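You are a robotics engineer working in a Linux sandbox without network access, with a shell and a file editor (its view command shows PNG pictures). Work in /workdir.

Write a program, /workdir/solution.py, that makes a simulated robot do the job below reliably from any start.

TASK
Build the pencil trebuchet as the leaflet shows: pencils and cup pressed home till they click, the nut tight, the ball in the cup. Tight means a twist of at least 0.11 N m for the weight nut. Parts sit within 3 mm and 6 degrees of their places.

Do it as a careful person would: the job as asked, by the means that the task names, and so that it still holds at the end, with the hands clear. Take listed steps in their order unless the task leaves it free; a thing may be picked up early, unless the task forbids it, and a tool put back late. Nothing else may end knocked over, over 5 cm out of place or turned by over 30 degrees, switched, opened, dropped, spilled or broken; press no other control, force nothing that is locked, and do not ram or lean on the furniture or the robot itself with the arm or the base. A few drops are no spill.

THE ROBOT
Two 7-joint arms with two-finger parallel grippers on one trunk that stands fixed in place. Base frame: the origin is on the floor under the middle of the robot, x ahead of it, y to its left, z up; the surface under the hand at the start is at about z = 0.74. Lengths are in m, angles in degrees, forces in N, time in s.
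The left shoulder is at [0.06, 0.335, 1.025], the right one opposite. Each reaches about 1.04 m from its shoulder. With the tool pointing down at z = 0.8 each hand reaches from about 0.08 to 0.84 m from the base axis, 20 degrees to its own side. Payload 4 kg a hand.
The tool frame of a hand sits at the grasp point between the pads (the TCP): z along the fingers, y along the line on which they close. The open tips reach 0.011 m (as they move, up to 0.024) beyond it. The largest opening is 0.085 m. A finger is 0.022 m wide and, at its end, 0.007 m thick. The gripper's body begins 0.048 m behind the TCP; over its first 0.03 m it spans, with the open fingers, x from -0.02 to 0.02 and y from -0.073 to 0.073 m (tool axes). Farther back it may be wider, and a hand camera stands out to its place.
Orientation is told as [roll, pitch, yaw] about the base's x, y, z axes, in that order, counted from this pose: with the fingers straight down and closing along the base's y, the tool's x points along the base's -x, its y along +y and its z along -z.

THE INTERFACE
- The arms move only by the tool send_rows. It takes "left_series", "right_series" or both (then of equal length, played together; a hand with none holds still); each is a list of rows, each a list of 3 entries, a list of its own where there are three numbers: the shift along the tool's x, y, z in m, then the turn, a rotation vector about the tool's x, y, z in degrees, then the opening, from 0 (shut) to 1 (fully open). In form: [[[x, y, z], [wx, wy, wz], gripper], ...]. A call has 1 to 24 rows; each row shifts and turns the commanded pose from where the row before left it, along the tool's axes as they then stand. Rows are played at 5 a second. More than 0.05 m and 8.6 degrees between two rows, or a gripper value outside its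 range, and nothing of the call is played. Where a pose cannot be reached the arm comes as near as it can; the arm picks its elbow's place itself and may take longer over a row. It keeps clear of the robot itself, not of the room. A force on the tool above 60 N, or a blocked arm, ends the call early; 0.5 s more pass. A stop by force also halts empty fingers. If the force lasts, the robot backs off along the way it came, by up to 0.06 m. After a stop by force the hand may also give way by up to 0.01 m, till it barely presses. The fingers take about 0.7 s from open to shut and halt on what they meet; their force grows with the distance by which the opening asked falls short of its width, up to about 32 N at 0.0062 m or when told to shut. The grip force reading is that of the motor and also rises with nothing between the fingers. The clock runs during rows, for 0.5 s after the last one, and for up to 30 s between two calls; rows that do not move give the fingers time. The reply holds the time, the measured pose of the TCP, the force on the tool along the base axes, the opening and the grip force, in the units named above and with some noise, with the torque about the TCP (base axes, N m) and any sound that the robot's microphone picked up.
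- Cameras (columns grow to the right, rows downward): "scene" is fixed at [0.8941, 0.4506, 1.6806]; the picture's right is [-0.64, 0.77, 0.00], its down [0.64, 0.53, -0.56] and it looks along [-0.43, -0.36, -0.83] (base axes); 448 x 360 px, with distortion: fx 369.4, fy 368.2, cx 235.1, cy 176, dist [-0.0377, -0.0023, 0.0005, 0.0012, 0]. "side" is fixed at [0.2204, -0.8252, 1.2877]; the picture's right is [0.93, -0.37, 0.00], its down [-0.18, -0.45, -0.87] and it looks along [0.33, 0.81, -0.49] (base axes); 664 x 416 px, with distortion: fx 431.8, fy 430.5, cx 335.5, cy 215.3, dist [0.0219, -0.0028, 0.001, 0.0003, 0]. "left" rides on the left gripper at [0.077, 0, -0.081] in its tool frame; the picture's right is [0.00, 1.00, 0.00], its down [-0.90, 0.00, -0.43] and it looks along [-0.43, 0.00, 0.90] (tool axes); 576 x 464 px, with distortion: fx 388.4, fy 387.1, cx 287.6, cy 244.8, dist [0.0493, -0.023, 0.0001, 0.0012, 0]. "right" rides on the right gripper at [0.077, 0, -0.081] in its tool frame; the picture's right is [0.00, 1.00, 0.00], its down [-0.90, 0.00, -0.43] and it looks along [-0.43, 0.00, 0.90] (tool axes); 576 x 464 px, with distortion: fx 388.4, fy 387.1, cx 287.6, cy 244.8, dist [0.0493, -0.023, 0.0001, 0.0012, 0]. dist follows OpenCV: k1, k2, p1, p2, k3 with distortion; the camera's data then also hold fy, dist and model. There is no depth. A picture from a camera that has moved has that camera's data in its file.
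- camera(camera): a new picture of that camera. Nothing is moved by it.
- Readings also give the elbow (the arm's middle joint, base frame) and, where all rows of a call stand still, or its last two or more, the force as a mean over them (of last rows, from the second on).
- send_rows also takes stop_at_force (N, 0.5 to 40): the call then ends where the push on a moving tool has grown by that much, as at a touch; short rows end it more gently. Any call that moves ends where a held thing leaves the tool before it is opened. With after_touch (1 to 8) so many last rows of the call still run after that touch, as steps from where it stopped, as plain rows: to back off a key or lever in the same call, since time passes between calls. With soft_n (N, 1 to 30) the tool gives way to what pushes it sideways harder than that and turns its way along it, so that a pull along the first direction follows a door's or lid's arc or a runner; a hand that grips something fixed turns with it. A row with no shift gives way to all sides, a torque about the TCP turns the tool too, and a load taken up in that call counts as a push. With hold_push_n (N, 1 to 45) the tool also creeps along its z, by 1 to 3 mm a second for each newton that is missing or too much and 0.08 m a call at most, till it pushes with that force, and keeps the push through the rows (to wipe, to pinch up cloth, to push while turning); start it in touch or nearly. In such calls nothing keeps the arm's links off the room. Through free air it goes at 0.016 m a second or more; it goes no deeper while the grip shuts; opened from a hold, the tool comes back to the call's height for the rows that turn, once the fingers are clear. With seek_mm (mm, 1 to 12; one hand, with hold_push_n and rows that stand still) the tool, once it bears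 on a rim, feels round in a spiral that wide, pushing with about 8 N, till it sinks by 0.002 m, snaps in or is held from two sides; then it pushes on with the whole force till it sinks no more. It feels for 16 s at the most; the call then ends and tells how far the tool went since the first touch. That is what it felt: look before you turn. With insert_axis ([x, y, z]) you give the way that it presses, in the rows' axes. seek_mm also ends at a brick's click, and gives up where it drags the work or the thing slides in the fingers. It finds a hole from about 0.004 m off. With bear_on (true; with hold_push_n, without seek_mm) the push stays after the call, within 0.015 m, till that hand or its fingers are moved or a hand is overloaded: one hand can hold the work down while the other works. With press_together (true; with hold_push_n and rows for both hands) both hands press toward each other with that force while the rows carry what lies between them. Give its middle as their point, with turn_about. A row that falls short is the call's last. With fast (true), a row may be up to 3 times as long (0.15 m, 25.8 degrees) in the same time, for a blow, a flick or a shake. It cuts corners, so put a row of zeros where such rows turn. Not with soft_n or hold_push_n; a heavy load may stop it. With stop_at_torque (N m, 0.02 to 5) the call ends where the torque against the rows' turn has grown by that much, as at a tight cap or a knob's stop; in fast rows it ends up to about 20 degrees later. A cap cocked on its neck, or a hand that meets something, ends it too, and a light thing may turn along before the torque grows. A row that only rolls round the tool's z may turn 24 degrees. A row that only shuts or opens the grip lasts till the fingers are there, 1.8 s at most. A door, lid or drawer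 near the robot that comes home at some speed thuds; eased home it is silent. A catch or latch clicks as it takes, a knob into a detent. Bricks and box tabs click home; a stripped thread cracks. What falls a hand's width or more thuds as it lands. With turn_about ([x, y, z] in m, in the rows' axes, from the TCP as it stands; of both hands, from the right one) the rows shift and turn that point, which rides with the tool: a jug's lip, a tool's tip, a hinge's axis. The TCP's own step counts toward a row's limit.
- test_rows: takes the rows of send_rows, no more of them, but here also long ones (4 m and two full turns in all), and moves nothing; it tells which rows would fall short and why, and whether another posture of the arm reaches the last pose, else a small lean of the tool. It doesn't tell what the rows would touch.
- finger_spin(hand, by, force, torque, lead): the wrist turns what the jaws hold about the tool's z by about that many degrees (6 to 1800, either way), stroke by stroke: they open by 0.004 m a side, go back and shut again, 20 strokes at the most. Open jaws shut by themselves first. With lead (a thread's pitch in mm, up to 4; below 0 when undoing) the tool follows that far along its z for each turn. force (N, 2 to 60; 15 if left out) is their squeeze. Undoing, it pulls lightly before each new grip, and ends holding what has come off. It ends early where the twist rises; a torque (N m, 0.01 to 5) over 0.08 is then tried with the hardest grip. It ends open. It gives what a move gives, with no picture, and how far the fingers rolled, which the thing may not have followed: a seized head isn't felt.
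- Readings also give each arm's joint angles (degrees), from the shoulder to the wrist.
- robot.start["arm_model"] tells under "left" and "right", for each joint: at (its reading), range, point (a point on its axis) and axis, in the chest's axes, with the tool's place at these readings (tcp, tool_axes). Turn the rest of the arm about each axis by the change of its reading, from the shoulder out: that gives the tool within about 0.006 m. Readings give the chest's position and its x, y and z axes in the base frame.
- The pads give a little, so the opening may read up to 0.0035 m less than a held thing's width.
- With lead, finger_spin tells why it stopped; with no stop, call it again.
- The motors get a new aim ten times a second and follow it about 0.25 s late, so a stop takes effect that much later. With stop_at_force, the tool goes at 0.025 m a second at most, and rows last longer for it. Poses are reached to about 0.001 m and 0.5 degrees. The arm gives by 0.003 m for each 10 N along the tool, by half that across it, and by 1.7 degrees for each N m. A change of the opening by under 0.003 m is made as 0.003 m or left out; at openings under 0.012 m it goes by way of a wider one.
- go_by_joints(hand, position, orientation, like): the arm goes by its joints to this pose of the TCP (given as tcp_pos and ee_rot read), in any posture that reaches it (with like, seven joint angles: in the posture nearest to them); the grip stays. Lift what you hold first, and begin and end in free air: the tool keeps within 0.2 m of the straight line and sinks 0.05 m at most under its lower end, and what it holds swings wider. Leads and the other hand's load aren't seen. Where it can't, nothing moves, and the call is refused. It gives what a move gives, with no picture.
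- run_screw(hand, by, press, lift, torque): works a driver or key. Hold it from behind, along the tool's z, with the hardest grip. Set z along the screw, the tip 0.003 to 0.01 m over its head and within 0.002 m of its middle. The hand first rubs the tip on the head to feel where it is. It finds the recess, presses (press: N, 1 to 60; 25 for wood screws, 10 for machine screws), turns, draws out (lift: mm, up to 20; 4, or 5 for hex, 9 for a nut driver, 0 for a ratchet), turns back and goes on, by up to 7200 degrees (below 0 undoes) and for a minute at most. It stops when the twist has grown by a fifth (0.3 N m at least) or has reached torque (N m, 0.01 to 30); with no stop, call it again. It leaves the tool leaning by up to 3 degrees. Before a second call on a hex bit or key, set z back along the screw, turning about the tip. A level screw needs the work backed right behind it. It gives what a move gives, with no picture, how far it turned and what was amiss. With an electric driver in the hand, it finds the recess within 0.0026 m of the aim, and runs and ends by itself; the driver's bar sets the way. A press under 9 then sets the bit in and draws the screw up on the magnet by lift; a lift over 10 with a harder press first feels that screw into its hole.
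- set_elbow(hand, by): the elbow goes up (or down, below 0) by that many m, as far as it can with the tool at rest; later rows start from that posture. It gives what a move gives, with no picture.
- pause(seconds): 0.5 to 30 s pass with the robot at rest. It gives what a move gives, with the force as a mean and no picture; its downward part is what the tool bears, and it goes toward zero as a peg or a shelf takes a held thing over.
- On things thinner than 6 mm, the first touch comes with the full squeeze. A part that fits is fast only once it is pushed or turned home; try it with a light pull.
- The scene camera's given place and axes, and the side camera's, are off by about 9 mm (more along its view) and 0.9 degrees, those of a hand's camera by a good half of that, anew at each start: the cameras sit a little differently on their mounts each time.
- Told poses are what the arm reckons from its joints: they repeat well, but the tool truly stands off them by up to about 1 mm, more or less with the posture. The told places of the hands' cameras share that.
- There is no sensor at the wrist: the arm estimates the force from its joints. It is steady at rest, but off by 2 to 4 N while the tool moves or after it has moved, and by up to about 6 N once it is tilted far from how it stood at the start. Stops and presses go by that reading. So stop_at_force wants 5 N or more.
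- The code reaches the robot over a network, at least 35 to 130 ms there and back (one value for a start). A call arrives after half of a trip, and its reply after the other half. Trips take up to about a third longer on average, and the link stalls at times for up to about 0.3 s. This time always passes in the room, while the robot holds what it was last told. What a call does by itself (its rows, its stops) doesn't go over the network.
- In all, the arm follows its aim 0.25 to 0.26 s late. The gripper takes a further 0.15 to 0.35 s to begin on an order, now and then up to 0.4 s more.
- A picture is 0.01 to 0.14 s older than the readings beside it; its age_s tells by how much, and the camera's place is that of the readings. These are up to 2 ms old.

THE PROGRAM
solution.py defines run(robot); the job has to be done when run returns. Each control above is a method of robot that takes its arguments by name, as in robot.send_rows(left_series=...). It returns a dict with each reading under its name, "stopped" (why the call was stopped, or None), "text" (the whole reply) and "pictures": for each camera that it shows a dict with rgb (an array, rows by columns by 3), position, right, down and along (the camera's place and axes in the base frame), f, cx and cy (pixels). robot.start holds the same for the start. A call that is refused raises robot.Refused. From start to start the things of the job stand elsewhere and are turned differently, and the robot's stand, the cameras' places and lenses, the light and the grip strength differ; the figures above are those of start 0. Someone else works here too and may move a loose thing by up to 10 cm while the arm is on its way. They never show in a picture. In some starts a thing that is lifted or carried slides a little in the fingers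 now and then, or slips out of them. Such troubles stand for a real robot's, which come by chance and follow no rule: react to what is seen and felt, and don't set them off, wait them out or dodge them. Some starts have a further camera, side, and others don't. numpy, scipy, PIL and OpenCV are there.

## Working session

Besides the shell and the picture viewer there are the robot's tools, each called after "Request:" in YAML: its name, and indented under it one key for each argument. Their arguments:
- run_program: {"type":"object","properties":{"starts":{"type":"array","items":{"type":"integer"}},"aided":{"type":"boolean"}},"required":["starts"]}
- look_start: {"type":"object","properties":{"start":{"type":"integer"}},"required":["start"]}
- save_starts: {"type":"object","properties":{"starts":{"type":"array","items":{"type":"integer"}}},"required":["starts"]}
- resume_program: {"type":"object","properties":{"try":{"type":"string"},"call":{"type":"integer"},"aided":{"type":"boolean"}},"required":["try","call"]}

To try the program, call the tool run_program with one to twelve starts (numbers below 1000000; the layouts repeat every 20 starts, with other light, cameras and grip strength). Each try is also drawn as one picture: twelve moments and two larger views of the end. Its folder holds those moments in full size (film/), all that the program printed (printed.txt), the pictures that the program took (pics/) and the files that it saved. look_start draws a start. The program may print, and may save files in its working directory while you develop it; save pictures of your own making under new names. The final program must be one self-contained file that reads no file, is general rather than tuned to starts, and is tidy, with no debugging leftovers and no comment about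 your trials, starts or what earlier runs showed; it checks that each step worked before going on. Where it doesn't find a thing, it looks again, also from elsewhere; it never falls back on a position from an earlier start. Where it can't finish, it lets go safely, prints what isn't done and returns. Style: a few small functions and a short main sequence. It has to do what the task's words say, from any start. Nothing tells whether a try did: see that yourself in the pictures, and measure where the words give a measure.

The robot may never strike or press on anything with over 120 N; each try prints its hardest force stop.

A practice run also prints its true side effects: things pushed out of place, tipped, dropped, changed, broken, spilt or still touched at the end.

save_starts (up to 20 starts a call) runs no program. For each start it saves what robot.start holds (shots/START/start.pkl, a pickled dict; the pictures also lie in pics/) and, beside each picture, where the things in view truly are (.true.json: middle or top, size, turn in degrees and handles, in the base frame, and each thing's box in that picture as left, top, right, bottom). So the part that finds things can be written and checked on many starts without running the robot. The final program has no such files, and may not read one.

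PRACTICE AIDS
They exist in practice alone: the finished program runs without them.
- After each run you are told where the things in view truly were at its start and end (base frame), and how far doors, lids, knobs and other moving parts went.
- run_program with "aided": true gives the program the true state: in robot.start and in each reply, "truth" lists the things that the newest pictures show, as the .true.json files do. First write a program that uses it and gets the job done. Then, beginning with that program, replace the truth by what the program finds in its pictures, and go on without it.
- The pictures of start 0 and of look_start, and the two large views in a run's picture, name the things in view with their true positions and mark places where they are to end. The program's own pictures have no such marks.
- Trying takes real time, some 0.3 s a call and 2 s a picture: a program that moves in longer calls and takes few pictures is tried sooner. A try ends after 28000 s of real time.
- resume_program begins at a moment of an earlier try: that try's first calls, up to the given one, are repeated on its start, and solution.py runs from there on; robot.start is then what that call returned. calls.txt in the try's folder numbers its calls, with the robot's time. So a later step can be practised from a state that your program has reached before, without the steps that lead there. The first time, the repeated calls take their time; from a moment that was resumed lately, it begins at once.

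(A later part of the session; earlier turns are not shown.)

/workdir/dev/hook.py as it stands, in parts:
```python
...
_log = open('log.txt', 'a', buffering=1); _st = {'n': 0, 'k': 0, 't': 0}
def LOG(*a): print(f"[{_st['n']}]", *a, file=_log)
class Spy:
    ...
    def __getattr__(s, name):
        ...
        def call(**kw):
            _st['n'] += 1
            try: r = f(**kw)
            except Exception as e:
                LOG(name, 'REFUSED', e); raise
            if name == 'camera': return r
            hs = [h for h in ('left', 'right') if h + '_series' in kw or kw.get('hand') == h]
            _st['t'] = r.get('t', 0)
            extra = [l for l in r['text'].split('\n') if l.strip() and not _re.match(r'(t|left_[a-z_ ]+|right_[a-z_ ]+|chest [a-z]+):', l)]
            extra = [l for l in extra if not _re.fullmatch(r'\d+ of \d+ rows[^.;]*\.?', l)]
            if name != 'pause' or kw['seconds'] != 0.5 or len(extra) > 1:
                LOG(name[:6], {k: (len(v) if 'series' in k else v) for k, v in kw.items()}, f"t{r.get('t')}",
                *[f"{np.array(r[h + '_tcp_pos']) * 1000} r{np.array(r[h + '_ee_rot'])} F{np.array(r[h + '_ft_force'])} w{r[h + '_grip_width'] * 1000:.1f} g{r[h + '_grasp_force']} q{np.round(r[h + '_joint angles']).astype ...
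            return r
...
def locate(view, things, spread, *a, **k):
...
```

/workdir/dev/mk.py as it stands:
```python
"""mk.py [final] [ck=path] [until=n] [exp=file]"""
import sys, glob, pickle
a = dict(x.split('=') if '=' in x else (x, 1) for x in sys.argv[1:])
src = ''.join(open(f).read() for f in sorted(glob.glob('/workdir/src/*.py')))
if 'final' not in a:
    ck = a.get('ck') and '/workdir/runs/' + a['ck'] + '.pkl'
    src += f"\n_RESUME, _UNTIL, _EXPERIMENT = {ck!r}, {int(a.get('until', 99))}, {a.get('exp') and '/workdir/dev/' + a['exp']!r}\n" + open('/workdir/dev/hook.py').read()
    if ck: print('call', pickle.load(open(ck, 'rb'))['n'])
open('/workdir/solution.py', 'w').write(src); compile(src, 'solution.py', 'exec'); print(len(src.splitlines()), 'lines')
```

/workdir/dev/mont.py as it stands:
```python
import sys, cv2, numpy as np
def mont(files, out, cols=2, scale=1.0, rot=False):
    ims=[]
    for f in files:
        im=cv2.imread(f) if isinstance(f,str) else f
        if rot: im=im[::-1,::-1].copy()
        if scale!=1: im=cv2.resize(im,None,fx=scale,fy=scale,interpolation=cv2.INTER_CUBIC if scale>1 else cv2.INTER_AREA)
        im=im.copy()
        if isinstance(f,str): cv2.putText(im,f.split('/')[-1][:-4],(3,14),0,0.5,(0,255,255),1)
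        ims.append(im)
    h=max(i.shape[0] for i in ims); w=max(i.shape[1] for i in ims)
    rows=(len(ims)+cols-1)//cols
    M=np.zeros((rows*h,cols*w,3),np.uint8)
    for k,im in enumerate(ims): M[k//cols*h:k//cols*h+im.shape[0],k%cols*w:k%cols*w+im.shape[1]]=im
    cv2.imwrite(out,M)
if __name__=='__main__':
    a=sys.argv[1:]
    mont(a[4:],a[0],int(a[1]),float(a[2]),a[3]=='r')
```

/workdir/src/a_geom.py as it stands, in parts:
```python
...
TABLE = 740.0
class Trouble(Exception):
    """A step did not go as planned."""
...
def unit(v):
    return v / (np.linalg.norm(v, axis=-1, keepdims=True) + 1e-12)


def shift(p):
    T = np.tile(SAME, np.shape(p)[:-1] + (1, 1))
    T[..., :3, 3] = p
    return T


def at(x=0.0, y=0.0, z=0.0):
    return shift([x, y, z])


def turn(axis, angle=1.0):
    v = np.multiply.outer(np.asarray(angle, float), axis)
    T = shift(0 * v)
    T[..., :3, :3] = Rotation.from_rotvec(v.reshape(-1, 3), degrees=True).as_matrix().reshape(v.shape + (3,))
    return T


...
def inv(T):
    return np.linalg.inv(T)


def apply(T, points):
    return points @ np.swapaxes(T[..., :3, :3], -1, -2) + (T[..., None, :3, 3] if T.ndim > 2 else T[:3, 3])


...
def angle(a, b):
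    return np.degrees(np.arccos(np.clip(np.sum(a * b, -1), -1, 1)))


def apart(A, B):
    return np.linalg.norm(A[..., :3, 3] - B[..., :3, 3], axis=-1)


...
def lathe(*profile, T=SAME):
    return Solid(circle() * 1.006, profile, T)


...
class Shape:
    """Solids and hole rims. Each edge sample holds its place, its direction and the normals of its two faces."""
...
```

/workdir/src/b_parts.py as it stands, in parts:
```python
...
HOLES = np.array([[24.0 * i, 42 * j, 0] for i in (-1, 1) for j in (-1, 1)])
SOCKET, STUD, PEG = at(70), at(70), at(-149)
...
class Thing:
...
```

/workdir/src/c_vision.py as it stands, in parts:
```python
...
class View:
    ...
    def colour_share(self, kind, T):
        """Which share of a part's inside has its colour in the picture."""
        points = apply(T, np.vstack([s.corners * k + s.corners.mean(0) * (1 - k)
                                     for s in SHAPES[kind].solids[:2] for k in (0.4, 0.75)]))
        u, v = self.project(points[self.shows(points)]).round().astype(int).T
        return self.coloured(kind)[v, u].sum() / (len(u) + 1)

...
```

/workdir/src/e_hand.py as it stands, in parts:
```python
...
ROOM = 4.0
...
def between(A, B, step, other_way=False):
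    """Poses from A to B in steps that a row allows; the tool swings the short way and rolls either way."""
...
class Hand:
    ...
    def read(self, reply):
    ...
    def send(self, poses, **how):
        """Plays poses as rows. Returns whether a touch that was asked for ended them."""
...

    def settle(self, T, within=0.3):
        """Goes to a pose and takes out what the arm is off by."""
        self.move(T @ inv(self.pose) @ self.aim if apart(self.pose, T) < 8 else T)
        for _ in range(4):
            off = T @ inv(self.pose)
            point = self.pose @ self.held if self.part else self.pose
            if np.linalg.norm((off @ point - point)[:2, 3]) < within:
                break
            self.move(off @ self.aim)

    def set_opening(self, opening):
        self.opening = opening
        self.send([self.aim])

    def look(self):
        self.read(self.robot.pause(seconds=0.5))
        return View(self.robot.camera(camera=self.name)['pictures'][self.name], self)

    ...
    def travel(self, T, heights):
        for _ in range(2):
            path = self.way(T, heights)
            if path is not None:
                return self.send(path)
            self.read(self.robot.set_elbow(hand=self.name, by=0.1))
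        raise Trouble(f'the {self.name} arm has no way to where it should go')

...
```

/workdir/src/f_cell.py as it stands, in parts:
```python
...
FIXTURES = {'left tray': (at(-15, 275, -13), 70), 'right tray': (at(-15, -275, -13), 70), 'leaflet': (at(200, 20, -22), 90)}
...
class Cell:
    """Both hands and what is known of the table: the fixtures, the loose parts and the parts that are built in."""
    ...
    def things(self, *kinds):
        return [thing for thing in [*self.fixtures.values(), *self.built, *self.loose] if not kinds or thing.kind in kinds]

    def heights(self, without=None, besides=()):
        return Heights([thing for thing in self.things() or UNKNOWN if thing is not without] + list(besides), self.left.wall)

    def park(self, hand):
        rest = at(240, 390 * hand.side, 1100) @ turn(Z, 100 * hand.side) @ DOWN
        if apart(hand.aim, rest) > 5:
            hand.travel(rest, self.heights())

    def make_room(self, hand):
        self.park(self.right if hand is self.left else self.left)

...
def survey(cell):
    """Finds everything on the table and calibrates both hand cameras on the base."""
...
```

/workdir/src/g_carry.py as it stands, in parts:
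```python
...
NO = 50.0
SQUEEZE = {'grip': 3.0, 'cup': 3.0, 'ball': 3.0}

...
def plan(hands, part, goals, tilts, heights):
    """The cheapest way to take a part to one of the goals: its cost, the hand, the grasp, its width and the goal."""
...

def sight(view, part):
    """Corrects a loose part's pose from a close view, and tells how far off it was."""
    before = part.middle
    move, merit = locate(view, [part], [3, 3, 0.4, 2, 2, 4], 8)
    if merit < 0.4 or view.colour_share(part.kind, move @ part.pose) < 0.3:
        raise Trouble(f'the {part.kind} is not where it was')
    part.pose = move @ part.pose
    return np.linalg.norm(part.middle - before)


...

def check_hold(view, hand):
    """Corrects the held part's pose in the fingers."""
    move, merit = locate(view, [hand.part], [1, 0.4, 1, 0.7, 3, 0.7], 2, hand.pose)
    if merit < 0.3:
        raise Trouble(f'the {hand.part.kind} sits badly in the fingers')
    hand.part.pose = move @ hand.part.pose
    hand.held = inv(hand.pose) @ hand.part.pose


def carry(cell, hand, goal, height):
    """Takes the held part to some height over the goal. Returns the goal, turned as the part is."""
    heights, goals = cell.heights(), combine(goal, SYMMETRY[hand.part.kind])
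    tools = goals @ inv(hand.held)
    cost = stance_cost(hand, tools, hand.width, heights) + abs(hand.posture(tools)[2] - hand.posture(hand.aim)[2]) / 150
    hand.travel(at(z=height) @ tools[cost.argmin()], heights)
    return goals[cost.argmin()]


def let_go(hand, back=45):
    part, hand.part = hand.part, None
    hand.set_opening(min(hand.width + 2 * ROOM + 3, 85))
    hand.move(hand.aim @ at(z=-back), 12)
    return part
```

```bash
cd /workdir; python3 - <<'EOF'
p='/workdir/src/e_hand.py'; s=open(p).read()
a=s.index("    def settle(self"); b=s.index("    def set_opening")
s=s[:a]+'''    def settle(self, T, point=0 * Z, way=Z):
        """Brings a point of the tool frame to where it is at pose T. The arm ignores small corrections and its joints
        stick, so each try backs off a little and comes in the same way again."""
        aim = T
        for _ in range(4):
            self.send([*between(self.aim, shift(6 * way) @ aim, 10), *shift(np.outer([6, 3, 0], way)) @ aim])
            off = apply(T, point) - apply(self.pose, point)
            if np.linalg.norm(np.cross(off, way)) < 0.25:
                break
            aim = shift(off) @ aim

'''+s[b:]
open(p,'w').write(s)

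p='/workdir/src/g_carry.py'; s=open(p).read()
a=s.index("def sight("); b=s.index("def check_hold")
s=s[:a]+'''def sight(cell, view, part):
    """Corrects a loose part's pose from a close view. A part that seems to rest flat is taken to do so."""
    view.covers = [thing for thing in cell.things() if thing is not part and (thing.kind in FIXTURES or apart(thing.pose, part.pose) < 120)]
    seated = part.kind in ('pencil', 'prop', 'arm', 'brace') and part.pose[2, 2] > 0.999
    move, merit = locate(view, [part], [3, 3, 0.3, 0.1, 0.1, 3] if seated else [3, 3, 1, 3, 3, 4], 8)
    pose = move @ part.pose
    up = pose[:3, np.argmax(abs(pose[2, :3]))]
    up = up * np.sign(up[2])
    if not seated and angle(up, Z) < 6:
        pose = shift(pose[:3, 3]) @ turn(unit(np.cross(up, Z)), angle(up, Z)) @ shift(-pose[:3, 3]) @ pose
        points = apply(pose, part.shape.points)
        gap = points[:, 2].min() - TABLE - np.array([0, 9, 22])
        if abs(gap).min() < 3:
            part.pose = at(z=-gap[abs(gap).argmin()]) @ pose
            move, merit = locate(view, [part], [2, 2, 0.1, 0.1, 0.1, 3], 2)
    if merit < 0.4 or view.colour_share(part.kind, move @ part.pose) < 0.3:
        raise Trouble(f'the {part.kind} is not where it was')
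    part.pose = move @ part.pose


def pick(cell, hand, part, grasp, width):
    cell.make_room(hand)
    hand.opening = min(width + 30, 85)
    hand.travel(part.pose @ grasp @ at(z=-55), cell.heights())
    sight(cell, hand.look(), part)
    tool = part.pose @ grasp
    hand.opening = min(width + 2 * ROOM, 85)
    hand.settle(tool @ at(z=-35), way=-tool[:3, 2])
    if hand.move(shift(tool[:3, 2] * ((tool - hand.pose)[:3, 3] @ tool[:3, 2])) @ hand.aim, 4, stop_at_force=8):
        raise Trouble(f'the fingers met something on their way to the {part.kind}')
    hand.set_opening(max(width - SQUEEZE.get(part.kind, 8), 0))
    if not -5 < hand.width - width < 2:
        raise Trouble(f'the fingers missed the {part.kind}')
    held = inv(hand.pose) @ part.pose
    hand.part, hand.held = part, at(y=-(held @ grasp)[1, 3]) @ held
    cell.loose.remove(part)


'''+s[b:]
s=s.replace('''def carry(cell, hand, goal, height):
    """Takes the held part to some height over the goal. Returns''','''def carry(cell, hand, goal, height, aside=0):
    """Takes the held part to some height over the goal, and some way aside. Returns''')
s=s.replace("hand.travel(at(z=height) @ tools[cost.argmin()], heights)","hand.travel(at(z=height) @ tools[cost.argmin()] @ at(y=aside), heights)")
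open(p,'w').write(s)
EOF
cat > src/h_job.py <<'EOF'


# ---------------------------------------------------------------- the steps

TOP, AXLE = 160.5, 171.0
TIP = Shape([lathe((3.6, 140), (3.6, 173.5), (2.4, 175))])


def lower(hand, height, force=6, step=2.4):
    """Lowers the held part to a height. Tells whether a touch ended that."""
    return hand.move(at(z=height - hand.part.pose[2, 3]) @ hand.aim, step, stop_at_force=force)


def line_up(cell, hand, goal, marks, entry, height=22, aside=0):
    """Holds the part just over where it enters, true to the marks as the camera sees them. Returns the goal."""
    goal = carry(cell, hand, goal, entry + height, aside)
    view = hand.look()
    check_hold(view, hand)
    view.covers = [hand.part]
    move, merit = locate(view, marks, [3, 3, 0.3, 0.1, 0.1, 0.7], 4)
    if merit < 0.3:
        raise Trouble(f'the place for the {hand.part.kind} is not to be seen')
    goal = move @ goal
    hand.settle(at(z=entry + 2.5) @ goal @ inv(hand.held), hand.held[:3, 3])
    return goal


def fetch(cell, kind, goal):
    options = [(plan(cell.hands, part, [goal], (0, -15, 15, -30, 30), cell.heights(part)), part)
               for part in cell.loose if part.kind == kind]
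    (cost, hand, grasp, width, _), part = min(options, key=lambda o: o[0][0])
    if cost >= NO:
        raise Trouble(f'no {kind} can be reached')
    pick(cell, hand, part, grasp, width)
    return hand


def on_base(cell, pose):
    return cell.fixtures['base'].pose @ pose


def tips(cell, holes):
    return [Thing('pencil', on_base(cell, shift(hole) @ at(z=TOP - 175)), TIP) for hole in holes]


def finish(cell, hand, goal):
    part = let_go(hand)
    part.pose = goal
    cell.built.append(part)
    view = hand.look()
    view.covers = [thing for thing in cell.things() if thing is not part]
    locate(view, [part], [1, 1, 3, 0.5, 0.5, 0.5], 3)


def set_pencil(cell, index):
    goal = on_base(cell, shift(HOLES[index]) @ at(z=TOP - 175))
    hand = fetch(cell, 'pencil', goal)
    goal = line_up(cell, hand, goal, [cell.fixtures['base']], 175 - TOP, 8, 14)
    lower(hand, goal[2, 3] - 3)
    if hand.part.pose[2, 3] > goal[2, 3] + 5:
        raise Trouble('missed')
    for _ in range(10):
        hand.move(at(z=-1.2) @ hand.aim)
    finish(cell, hand, goal)


def set_grip(cell, index):
    goal = on_base(cell, shift(HOLES[index]) @ at(z=17))
    hand = fetch(cell, 'grip', at(z=90) @ goal)
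    high = line_up(cell, hand, at(z=90) @ goal, tips(cell, HOLES[[index]]), TOP - 90)
    if lower(hand, high[2, 3], step=4):
        raise Trouble('missed')
    finish(cell, hand, goal)


def set_brace(cell, side):
    goal = on_base(cell, at(24 * side, 0, 39.5) @ turn(Z, 90))
    hand = fetch(cell, 'brace', at(z=45) @ goal)
    high = line_up(cell, hand, at(z=45) @ goal, tips(cell, HOLES[HOLES[:, 0] * side > 0]), TOP - 79)
    if lower(hand, high[2, 3], step=4):
        raise Trouble('missed')
    finish(cell, hand, goal)


def set_block(cell, side):
    goal = on_base(cell, at(0, 42 * side, TOP - 17))
    hand = fetch(cell, 'block', goal)
    goal = line_up(cell, hand, goal, tips(cell, HOLES), 17)
    lower(hand, goal[2, 3] - 8)
    finish(cell, hand, hand.part.pose)


def set_prop(cell):
    goal = on_base(cell, SOCKET @ at(z=-5))
    hand = fetch(cell, 'prop', goal)
    goal = line_up(cell, hand, goal, [cell.fixtures['base']], 5, 25)
    lower(hand, goal[2, 3] - 8)
    finish(cell, hand, hand.part.pose)


def set_arm(cell):
    goal = on_base(cell, at(z=AXLE))
    hand = fetch(cell, 'arm', goal)
    goal = line_up(cell, hand, goal, cell.things('block'), 12)
    lower(hand, goal[2, 3] - 8)
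    finish(cell, hand, hand.part.pose)


def set_weight(cell, index):
    arm, = cell.things('arm')
    goal = arm.pose @ STUD @ at(z=13.6 + 9 * index)
    hand = fetch(cell, 'weight', goal)
    goal = line_up(cell, hand, goal, [arm], 45.3 - 9 * index)
    lower(hand, goal[2, 3] - 4)
    finish(cell, hand, hand.part.pose)


def set_nut(cell):
    arm, = cell.things('arm')
    goal = arm.pose @ STUD @ at(z=36.1)
    hand = fetch(cell, 'nut', goal)
    goal = line_up(cell, hand, goal, [arm], 18.3)
    lower(hand, goal[2, 3] - 4)
    for _ in range(8):
        hand.read(hand.robot.finger_spin(hand=hand.name, by=720, force=15, torque=0.15, lead=1.0))
    hand.aim = hand.pose
    finish(cell, hand, hand.part.pose)


STEPS = [*((set_pencil, i) for i in range(4)), *((set_grip, i) for i in range(4)), (set_brace, 1), (set_brace, -1),
         (set_block, 1), (set_block, -1), (set_prop,), (set_arm,), *((set_weight, i) for i in range(3)), (set_nut,)]


def do_step(cell, step):
    step[0](cell, *step[1:])


def run(robot):
    cv2.setNumThreads(1)
    cell = Cell(robot)
    survey(cell)
    for step in STEPS:
        do_step(cell, step)
    for hand in cell.hands:
        cell.park(hand)
EOF
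python3 - <<'EOF'
p='/workdir/dev/hook.py'; s=open(p).read()
s=s.replace("""            extra = [l for l in extra if not _re.fullmatch(r'\\d+ of \\d+ rows[^.;]*\\.?', l)]""","""            extra = [_re.sub('the commanded pose now.*|the force on the tool changed by as much as was asked', '', l) for l in extra if 'joints allow a turn' not in l]""")
s=s.replace("if name != 'pause' or kw['seconds'] != 0.5 or len(extra) > 1:","if name != 'pause' or kw['seconds'] != 0.5 or len(extra) > 0:")
s=s.replace("""LOG(name[:6], {k: (len(v) if 'series' in k else v) for k, v in kw.items()}, f"t{r.get('t')}",""","""LOG(name[:4], *[(f'{k[0]}{len(v)}' if 'series' in k else f'{k[-5:]}={v}') for k, v in kw.items()],""")
s=s.replace(""" q{np.round(r[h + '_joint angles']).astype(int)}" for h""",""" " + (f"q{np.round(r[h + '_joint angles']).astype(int)}" if len(kw.get(h + '_series', [])) > 12 and len(kw) == 1 else '') for h""")
s=s.replace("""def LOG(*a): print(f"[{_st['n']}]", *a, file=_log)""","""def LOG(*a): print(_re.sub(r'\\[ ', '[', _re.sub(' +', ' ', ' '.join(map(str, [f"[{_st['n']}]", *a])))), file=_log)""")
open(p,'w').write(s)
EOF
python3 dev/mk.py ck=013_start20/ck00 until=5
```

```text
call 81
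1156 lines
```

Request:
resume_program:
  try: "013_start20"
  call: 81

```text
start 20: the program ran to its end; ended at 314 s after 139 calls; force stops 0; side effects: tb grip1 is still touched; picture: runs/015_start20/film.png
truly, at the start (base frame, m): trebuchet base middle [0.521, 0.041, 0.751], turned -89.0 degrees; pencil grip middle [0.389, 0.226, 0.766], turned -56.0 degrees; pencil grip middle [0.34, 0.142, 0.757], turned 161.0 degrees; pencil grip middle [0.316, 0.202, 0.757], turned 176.0 degrees; pencil grip middle [0.48, 0.436, 0.757], turned 170.0 degrees; cross brace middle [0.488, 0.328, 0.762], turned 0.0 degrees; bearing block middle [0.652, 0.129, 0.759], turned 4.0 degrees; cross brace middle [0.433, 0.328, 0.762], turned 0.0 degrees; bearing block middle [0.397, -0.06, 0.759], turned 68.0 degrees; red prop middle [0.61, -0.323, 0.835], turned -90.0 degrees; throwing arm middle [0.496, -0.193, 0.79], turned 0.0 degrees; steel weight middle [0.403, -0.407, 0.744], turned 69.0 degrees; steel weight middle [0.615, -0.155, 0.753], turned 89.0 degrees; steel weight middle [0.329, -0.051, 0.744], turned -77.0 degrees; cork ball middle [0.41, 0.063, 0.751], turned 79.0 degrees; green pencil middle [0.615, 0.376, 0.838], turned -90.0 degrees
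truly, at the end (base frame, m): trebuchet base middle [0.521, 0.041, 0.751], turned -89.0 degrees; pencil grip middle [0.389, 0.226, 0.766], turned -56.0 degrees; pencil grip middle [0.48, 0.064, 0.936], turned 133.0 degrees; pencil grip middle [0.316, 0.202, 0.757], turned 176.0 degrees; pencil grip middle [0.48, 0.436, 0.757], turned 170.0 degrees; cross brace middle [0.488, 0.328, 0.762], turned 0.0 degrees; bearing block middle [0.652, 0.129, 0.759], turned 4.0 degrees; cross brace middle [0.433, 0.328, 0.762], turned 0.0 degrees; bearing block middle [0.397, -0.06, 0.759], turned 68.0 degrees; red prop middle [0.61, -0.323, 0.835], turned -90.0 degrees; throwing arm middle [0.496, -0.193, 0.79], turned 0.0 degrees; steel weight middle [0.403, -0.407, 0.744], turned 69.0 degrees; steel weight middle [0.615, -0.155, 0.753], turned 89.0 degrees; steel weight middle [0.329, -0.051, 0.744], turned -77.0 degrees; cork ball middle [0.41, 0.063, 0.751], turned 79.0 degrees; green pencil middle [0.564, 0.017, 0.834], turned -119.0 degrees
Traceback (most recent call last):
  File "solution.py", line 1153, in run
    else: _run(robot)
          ~~~~^^^^^^^
  File "solution.py", line 1069, in run
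    do_step(cell, step)
    ~~~~~~~^^^^^^^^^^^^
  File "solution.py", line 1142, in do_step
    _do_step(cell, step)
    ~~~~~~~~^^^^^^^^^^^^
  File "solution.py", line 1061, in do_step
    step[0](cell, *step[1:])
    ~~~~~~~^^^^^^^^^^^^^^^^^
  File "solution.py", line 998, in set_grip
    raise Trouble('missed')
<run_path>.Trouble: missed

calls 220 t 313.5 cpu 5
```

```bash
cd /workdir/runs; d=$(ls -d 0* | tail -1); echo $d; cut -c1-220 $d/log.txt | grep -v loose | head -70
```

```text
015_start20
[81] ===== step 0 cpu 1
[82] send l12 [615.4 219.8 972.3] r[0.1 -0.3 -150. ] F[-0.8 0.9 0.9] w37.5 g0.0 | 
[84] locate 0084_l pencil 1 merit 0.60 at [614.2 219.3 837.4] d [-0.7 -0.4 0. ] rot [-0. -0. 0.]
[85] send l5 [615. 219.8 952.4] r[-0.1 0. -149.9] F[-0.1 -0.6 2.4] w15.5 g0.0 | 
[86] send l4 [614.5 218.5 952. ] r[-0.1 0.1 -149.9] F[-0.2 -0.8 3.1] w15.5 g0.0 | 
[87] send l4 [614. 220.2 950.8] r[-0.1 0. -149.9] F[-0.1 0.7 1.9] w15.5 g0.1 | 
[88] send l4 [614.5 218.7 951.5] r[-0.1 0. -149.9] F[-0.8 0.5 1.6] w15.5 g0.1 | 
[89] send l9 force=8 [614. 218.8 916.5] r[-0.1 0. -149.9] F[-0.3 -0.7 2.2] w15.5 g0.1 | 
[90] send l1 [614. 218.8 916.4] r[-0.1 0. -149.9] F[-0.5 -0.6 2.3] w7.3 g36.1 | 
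[91] send l15 [482.5 49.9 937.1] r[0. 0. -163.6] F[-0.5 0.8 2. ] w7.3 g35.9 q[50 33 27 84 -16 66 -37] | 
[93] locate 0093_l pencil 1 merit 0.70 at [483. 50.2 858.5] d [-0.1 0.2 -0. ] rot [0.2 -0.4 -0. ]
[93] locate 0093_l base 1 merit 0.91 at [521.3 40.7 751.8] d [0.1 0.3 -0.2] rot [-0. -0. 0.]
[94] send l5 [479.9 63.9 932. ] r[-0.4 -0.3 -163.7] F[0.1 -0.6 2.3] w7.3 g35.1 | 
[95] send l4 [478.9 62.7 931. ] r[-0.4 -0.3 -163.7] F[0.4 -0.1 1.8] w7.3 g35.3 | 
[96] send l9 force=6 [478.7 62.7 912.5] r[-0.4 -0.3 -163.7] F[-0.3 0. 4.9] w7.3 g36.1 | 
[97] send l1 [478.8 62.6 912.4] r[-0.4 -0.4 -163.7] F[-0.4 0.1 5.8] w7.3 g35.6 | 
[98] send l1 [478.9 62.4 912.4] r[-0.4 -0.4 -163.7] F[-0.6 0.2 7.7] w7.3 g36.1 | 
[99] send l1 [479.3 61.9 912.2] r[-0.4 -0.4 -163.7] F[-0.9 0.3 10.9] w7.3 g35.8 | 
[100] send l1 [479.1 62.1 912.2] r[-0.3 -0.3 -163.7] F[-0.7 0.4 12.7] w7.3 g35.6 | 
[101] send l1 [479.3 62.1 912.1] r[-0.3 -0.3 -163.7] F[-0.9 0.4 14.5] w7.3 g35.5 | 
[102] send l1 [479.4 62. 912.1] r[-0.3 -0.3 -163.7] F[-1.1 0.5 16. ] w7.3 g35.9 | 
[103] send l1 [478.7 62.5 911. ] r[-0.3 -0.2 -163.7] F[-2.7 1.5 17.6] w7.3 g35.7 | heard: snap
[104] send l1 [478.8 62.5 911. ] r[-0.3 -0.2 -163.7] F[-3.1 1.6 18.6] w7.3 g35.1 | 
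[105] send l1 [478.9 62.4 911. ] r[-0.3 -0.2 -163.7] F[-3.9 2.1 22.5] w7.3 g35.9 | 
[106] send l1 [478.9 62.3 911. ] r[-0.3 -0.2 -163.7] F[-4.2 2.4 24.2] w7.3 g35.7 | 
[107] send l1 [478.3 62.6 911. ] r[-0.4 -0.3 -163.7] F[0.2 0.5 1.4] w18.0 g0.1 | 
[108] send l4 [478.6 62.7 944.6] r[-0.3 -0.2 -163.7] F[0.2 -0.8 -0.3] w18.0 g0.1 | 
[110] locate 0110_l pencil 1 merit 0.65 at [479.6 64.2 834.7] d [0.8 0.3 -0.2] rot [0. -0. 0.]
[110] ===== step 1 cpu 2
[111] send l14 [615.4 271.8 972.4] r[0.1 -0.1 -150.1] F[-1.5 -0.5 0.6] w36.7 g0.2 q[21 39 31 68 -19 78 -22] | 
[113] locate 0113_l pencil 1 merit 0.65 at [614.4 271.4 837.4] d [-0.5 -0.4 0. ] rot [-0. -0. 0.]
[114] send l5 [615.1 271. 952.9] r[0. -0.1 -150.1] F[0.2 0.2 2.5] w14.7 g0.1 | 
[115] send l4 [614.1 271.8 950.9] r[0. -0.1 -150.1] F[-0.9 0.1 1.7] w14.7 g0.0 | 
[116] send l4 [614.9 271.4 951.7] r[0.1 -0.1 -150.1] F[0.1 -0.7 1.8] w14.7 g0.1 | 
[117] send l4 [614. 271. 951.6] r[0. -0.1 -150.1] F[0. 0.7 2.4] w14.7 g0.1 | 
[118] send l9 force=8 [613.9 271.7 916. ] r[0. -0.1 -150.1] F[0.7 0.3 3. ] w14.7 g0.0 | 
[119] send l1 [613.8 271.7 916.9] r[0. -0.1 -150.1] F[0.4 0. 2.2] w7.3 g35.6 | 
[120] send l15 [562.9 50.7 937.6] r[-0.2 0. -178.7] F[-0.1 0.6 3. ] w7.3 g35.7 q[40 42 22 67 -15 74 -20] | 
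[122] locate 0122_l pencil 1 merit 0.73 at [563. 51.2 858.4] d [-0.4 0.1 -0.1] rot [-0. -0.3 -0. ]
[122] locate 0122_l base 1 merit 0.84 at [521.3 40.2 751.8] d [0.1 -0.2 -0.1] rot [-0. 0. 0.]
[123] send l5 [563.4 65.1 932.1] r[0.1 -0.3 -178.8] F[0.5 0.2 2.1] w7.3 g35.9 | 
[124] send l4 [563.4 65.2 931.8] r[0.1 -0.3 -178.8] F[0.2 -0.1 0.9] w7.3 g35.9 | 
[125] send l4 [562.7 65.6 931. ] r[0.1 -0.3 -178.8] F[-0.5 0. 1.2] w7.3 g36.0 | 
[126] send l4 [563. 65.2 931.9] r[0.1 -0.3 -178.8] F[-0.8 -0.4 2.3] w7.3 g36.0 | 
[127] send l9 force=6 [562.8 65. 913.3] r[0.1 -0.3 -178.8] F[0.1 0.3 2. ] w7.3 g35.3 | stopped in row 9 (left hand): ; 
[128] send l1 [562.9 65. 913.2] r[0.1 -0.3 -178.8] F[-0.1 0.3 4. ] w7.3 g35.5 | 
[129] send l1 [562.9 65. 913.2] r[0.1 -0.3 -178.8] F[-0.3 0.5 5.5] w7.3 g35.5 | 
[130] send l1 [563. 64.9 913.1] r[0.1 -0.3 -178.8] F[-0.8 0.8 8.4] w7.3 g35.3 | 
[131] send l1 [563.1 64.7 913.1] r[0.1 -0.3 -178.8] F[-0.9 0.9 9.9] w7.3 g36.0 | 
[132] send l1 [562.9 65. 913.1] r[0.2 -0.2 -178.8] F[-0.2 0.3 11.4] w7.3 g35.1 | 
[133] send l1 [563.7 64.8 913.1] r[0.1 -0.2 -178.8] F[-1.1 0.9 12.6] w7.3 g35.6 | 
[134] send l1 [563.6 64.6 913.1] r[0.1 -0.1 -178.8] F[-0.8 1.2 14.1] w7.3 g35.3 | 
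[135] send l1 [564. 64.9 913. ] r[0.2 -0.1 -178.8] F[-0.9 0.8 15.8] w7.3 g35.3 | 
[136] send l1 [563.4 64.7 912.2] r[0.1 0.1 -178.8] F[-2.8 2. 15.8] w7.3 g36.1 | heard: snap
[137] send l1 [563.3 64.8 912.2] r[0.1 0.1 -178.8] F[-2.9 2.3 19. ] w7.3 g35.7 | 
[138] send l1 [563.5 64.5 912. ] r[0. 0.2 -178.7] F[0. 0.4 1. ] w18.0 g0.1 | 
[139] send l4 [562.3 64.7 946.4] r[-0.2 -0.2 -178.7] F[0.1 -0.3 -1.2] w18.0 g0.1 | 
[141] locate 0141_l pencil 1 merit 0.71 at [563.6 65.5 835.1] d [0.8 0.4 0.1] rot [0. -0. -0.]
[141] ===== step 2 cpu 3
[142] send l11 [615.8 324.1 971.6] r[0. 0. -150.3] F[0.6 -1.4 1. ] w36.7 g0.0 | 
[144] locate 0144_l pencil 1 merit 0.67 at [614.3 323.5 837.4] d [-0.6 -0.3 -0. ] rot [-0. -0. 0.]
[145] send l5 [614.7 323.5 952.2] r[-0.1 0. -150.4] F[-1.2 0.4 1.7] w14.7 g0.1 | 
[146] send l4 [614.7 323.5 951.5] r[0. 0. -150.4] F[-0.2 0.6 1.4] w14.7 g0.1 | 
[147] send l4 [614.4 323.3 951. ] r[0. 0. -150.3] F[-0.9 -0.6 1.9] w14.7 g0.2 | 
[148] send l9 force=8 [614.5 323.3 917.1] r[0. 0. -150.4] F[-0.2 0.5 2.4] w14.7 g0.1 | 
[149] send l1 [614.3 323.4 916.9] r[0. 0. -150.4] F[-0.8 0.2 2. ] w7.3 g35.9 | 
[150] send l17 [479.1 1. 936.9] r[-0.2 -0.1 -179.3] F[-0.1 0.2 1.9] w7.3 g35.3 q[49 36 19 78 -12 68 -29] | 
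[152] locate 0152_l pencil 1 merit 0.62 at [478.7 1.5 857.9] d [-0.2 0.1 0.1] rot [-0. -0.4 -0. ]
[152] locate 0152_l base 1 merit 0.75 at [521.2 40.3 751.8] d [0.1 -0.1 -0.2] rot [-0. -0. -0.]
[153] send l5 [479.7 15.4 930.9] r[-0.5 -0.5 -179.8] F[0.3 -0.8 2.3] w7.3 g35.8 | 
```

```bash
cd /workdir/runs/015_start20; grep -E "snap" log.txt | cut -c1-150; sed -n '/step 4/,$p' log.txt | cut -c1-200 | head -24; python3 ../../dev/mont.py ../../pics/m1.png 2 0.8 n $(ls o*.jpg | tail -4)
```

```text
[103] send l1 [478.7 62.5 911. ] r[-0.3 -0.2 -163.7] F[-2.7 1.5 17.6] w7.3 g35.7 | heard: snap
[136] send l1 [563.4 64.7 912.2] r[0.1 0.1 -178.8] F[-2.8 2. 15.8] w7.3 g36.1 | heard: snap
[165] send l1 [481.6 13.9 912. ] r[-0.3 -0.2 -179.7] F[-1.9 1.7 18.2] w7.3 g35.1 | heard: snap
[196] send l1 [565.9 17. 911.4] r[0.1 -0.2 -179.5] F[-2.3 0.9 16.3] w7.3 g35.7 | heard: snap
[201] ===== step 4 cpu 4
[202] send l24 [239.7 390.1 1100.9] r[0. 0. 100.] F[0.4 0.7 1. ] w18.0 g0.0 q[26 -22 27 111 10 89 79] | 
[203] send r24 [331.5 89.4 857.8] r[-0.2 -0.7 -145.2] F[-0.5 -0.7 -0.2] w46.5 g0.0 q[76 40 32 91 -24 56 -2] | 
[204] send r4 [341.6 141.5 832.2] r[-0.3 -0.4 -149.8] F[0.8 0. 0.5] w46.5 g0.0 | 
[206] locate 0206_r grip 1 merit 0.86 at [340.5 141.8 757.4] d [0.2 0.2 -0.1] rot [-0.5 0.1 -0. ]
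[206] locate 0206_r grip 1 merit 0.85 at [340.4 141.7 757. ] d [-0.1 -0.1 -0. ] rot [-0. 0. 0.]
[207] send r5 [341.7 141.5 812.2] r[-0.3 -0.4 -150.3] F[0.7 -0.5 -0.5] w24.0 g0.0 | 
[208] send r4 [340.3 141.5 812.6] r[0.1 -0.2 -150.3] F[0.2 0.3 -0.5] w24.5 g0.1 | 
[209] send r4 [340.2 141.8 812.4] r[0.1 -0.2 -150.3] F[-0.3 0.6 0.4] w24.5 g0.2 | 
[210] send r4 [340.3 142.1 812.2] r[0.1 -0.2 -150.3] F[-0.2 0.1 -0.4] w24.5 g0.1 | 
[211] send r9 force=8 [340.4 142.1 777. ] r[0.1 -0.1 -150.3] F[-0.3 -0.6 -0.6] w24.5 g0.0 | 
[212] send r1 [340.5 141.8 776.8] r[0. -0.2 -150.3] F[-0.3 -0.5 -0.2] w14.0 g6.5 | 
[213] send r14 [479.6 62.9 980.7] r[0.1 -0.4 -179.3] F[0.7 0.3 -0.7] w14.5 g6.1 q[62 43 42 62 -27 84 -25] | 
[215] locate 0215_r grip 1 merit 0.52 at [478.8 62.5 960.8] d [-0.5 -0.5 -0.2] rot [-0.1 0.9 0. ]
[215] locate 0215_r pencil 1 merit 0.49 at [479.4 63.7 905.1] d [0.7 0.1 0. ] rot [-0. 0. 0.]
[216] send r5 [481.1 63.5 960.5] r[0. 0.3 -179.3] F[0.2 0.6 -0.2] w14.5 g7.0 | 
[217] send r4 [479.5 64.8 962.4] r[0. 0.4 -179.3] F[0.7 1.3 -0.8] w14.5 g6.5 | 
[218] send r4 [480.2 63.8 961.9] r[0. 0.3 -179.3] F[0.9 -0.1 0.1] w14.5 g6.1 | 
[219] send r4 [479.6 64.2 962.3] r[0. 0.3 -179.3] F[0.5 0.2 0.3] w14.5 g6.5 | 
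[220] send r19 force=6 [480.4 64.3 955.3] r[0. 0.3 -179.3] F[-0.2 -0.5 -0.6] w15.5 g11.2 | stopped in row 4 (right hand): ; 
[220] TROUBLE missed
[220] Traceback (most recent call last):
 File "solution.py", line 1153, in run
 else: _run(robot)
```

View /workdir/pics/m1.png

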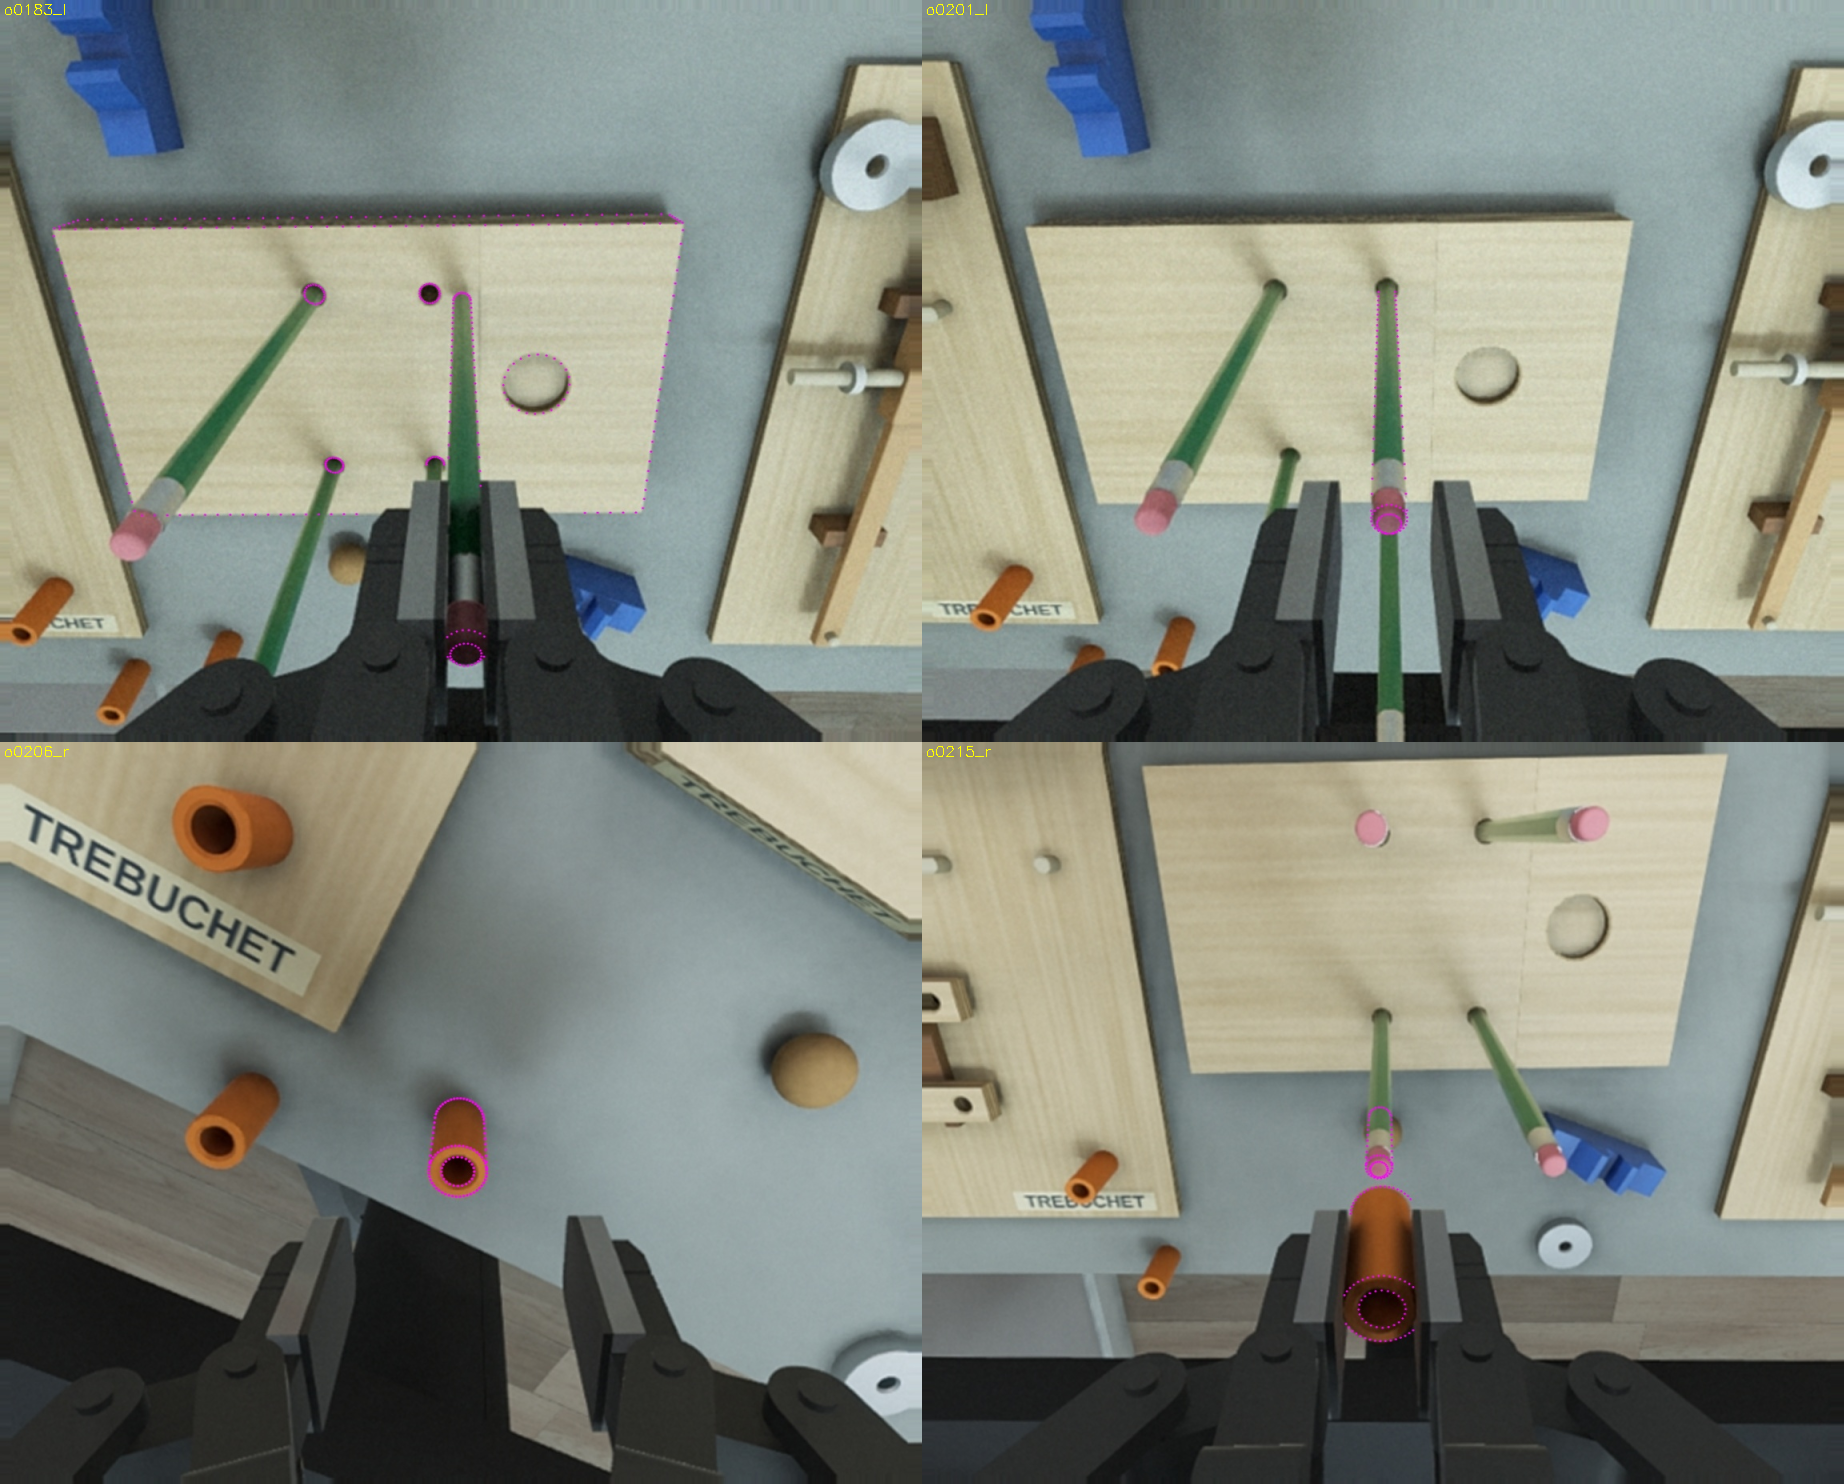

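```bash
cd /workdir; python3 - <<'EOF'
p='/workdir/src/e_hand.py'; s=open(p).read()
s=s.replace('''        aim = T
        for _ in range(4):
            self.send([*between(self.aim, shift(6 * way) @ aim, 10), *shift(np.outer([6, 3, 0], way)) @ aim])
''','''        aim, aside = T, 2.6 * unit(np.cross(way, [1, 0.4 * self.side, 0]))
        aside = aside + np.cross(way, aside)
        for _ in range(4):
            self.send([*between(self.aim, shift(6 * way + aside) @ aim, 10), *shift(np.outer([6, 3, 0], way)) @ aim])
''')
open(p,'w').write(s)
p='/workdir/src/g_carry.py'; s=open(p).read()
s=s.replace("SQUEEZE = {'grip': 3.0,","SQUEEZE = {'grip': 1.3,")
open(p,'w').write(s)
p='/workdir/src/h_job.py'; s=open(p).read()
s=s.replace("TOP, AXLE = 160.5, 171.0","TOP, AXLE = 159.5, 171.0")
s=s.replace("if lower(hand, high[2, 3], step=4):","if lower(hand, high[2, 3], 12, step=4):")
open(p,'w').write(s)
EOF
python3 dev/mk.py ck=015_start20/ck04
```

```text
call 201
1157 lines
```

Request:
resume_program:
  try: "015_start20"
  call: 201

```text
start 20: the program ran to its end; ended at 455 s after 98 calls; force stops 0; side effects: tb brace0 is still touched; picture: runs/016_start20/film.png
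truly, at the start (base frame, m): trebuchet base middle [0.521, 0.041, 0.751], turned -89.0 degrees; pencil grip middle [0.389, 0.226, 0.766], turned -56.0 degrees; pencil grip middle [0.34, 0.142, 0.757], turned 161.0 degrees; pencil grip middle [0.316, 0.202, 0.757], turned 176.0 degrees; pencil grip middle [0.48, 0.436, 0.757], turned 170.0 degrees; cross brace middle [0.488, 0.328, 0.762], turned 0.0 degrees; bearing block middle [0.652, 0.129, 0.759], turned 4.0 degrees; cross brace middle [0.433, 0.328, 0.762], turned 0.0 degrees; bearing block middle [0.397, -0.06, 0.759], turned 68.0 degrees; red prop middle [0.61, -0.323, 0.835], turned -90.0 degrees; throwing arm middle [0.496, -0.193, 0.79], turned 0.0 degrees; steel weight middle [0.403, -0.407, 0.744], turned 69.0 degrees; steel weight middle [0.615, -0.155, 0.753], turned 89.0 degrees; steel weight middle [0.329, -0.051, 0.744], turned -77.0 degrees; cork ball middle [0.41, 0.063, 0.751], turned 79.0 degrees; green pencil middle [0.615, 0.376, 0.838], turned -90.0 degrees
truly, at the end (base frame, m): trebuchet base middle [0.521, 0.041, 0.751], turned -89.0 degrees; pencil grip middle [0.48, 0.015, 0.779], turned -53.0 degrees; pencil grip middle [0.479, 0.063, 0.779], turned -178.0 degrees; pencil grip middle [0.564, 0.018, 0.779], turned 93.0 degrees; pencil grip middle [0.562, 0.065, 0.779], turned 101.0 degrees; cross brace middle [0.524, 0.017, 0.925], turned 91.0 degrees; bearing block middle [0.652, 0.129, 0.759], turned 4.0 degrees; cross brace middle [0.433, 0.328, 0.762], turned 0.0 degrees; bearing block middle [0.397, -0.06, 0.759], turned 68.0 degrees; red prop middle [0.61, -0.323, 0.835], turned -90.0 degrees; throwing arm middle [0.496, -0.193, 0.79], turned 0.0 degrees; steel weight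 middle [0.403, -0.407, 0.744], turned 69.0 degrees; steel weight middle [0.615, -0.155, 0.753], turned 89.0 degrees; steel weight middle [0.329, -0.051, 0.744], turned -77.0 degrees; cork ball middle [0.41, 0.063, 0.751], turned 79.0 degrees; green pencil middle [0.564, 0.017, 0.834], turned -119.0 degrees
Traceback (most recent call last):
  File "solution.py", line 1154, in run
    else: _run(robot)
          ~~~~^^^^^^^
  File "solution.py", line 1070, in run
    do_step(cell, step)
    ~~~~~~~^^^^^^^^^^^^
  File "solution.py", line 1143, in do_step
    _do_step(cell, step)
    ~~~~~~~~^^^^^^^^^^^^
  File "solution.py", line 1062, in do_step
    step[0](cell, *step[1:])
    ~~~~~~~^^^^^^^^^^^^^^^^^
  File "solution.py", line 1008, in set_brace
    raise Trouble('missed')
<run_path>.Trouble: missed

calls 299 t 455.3 cpu 4
```

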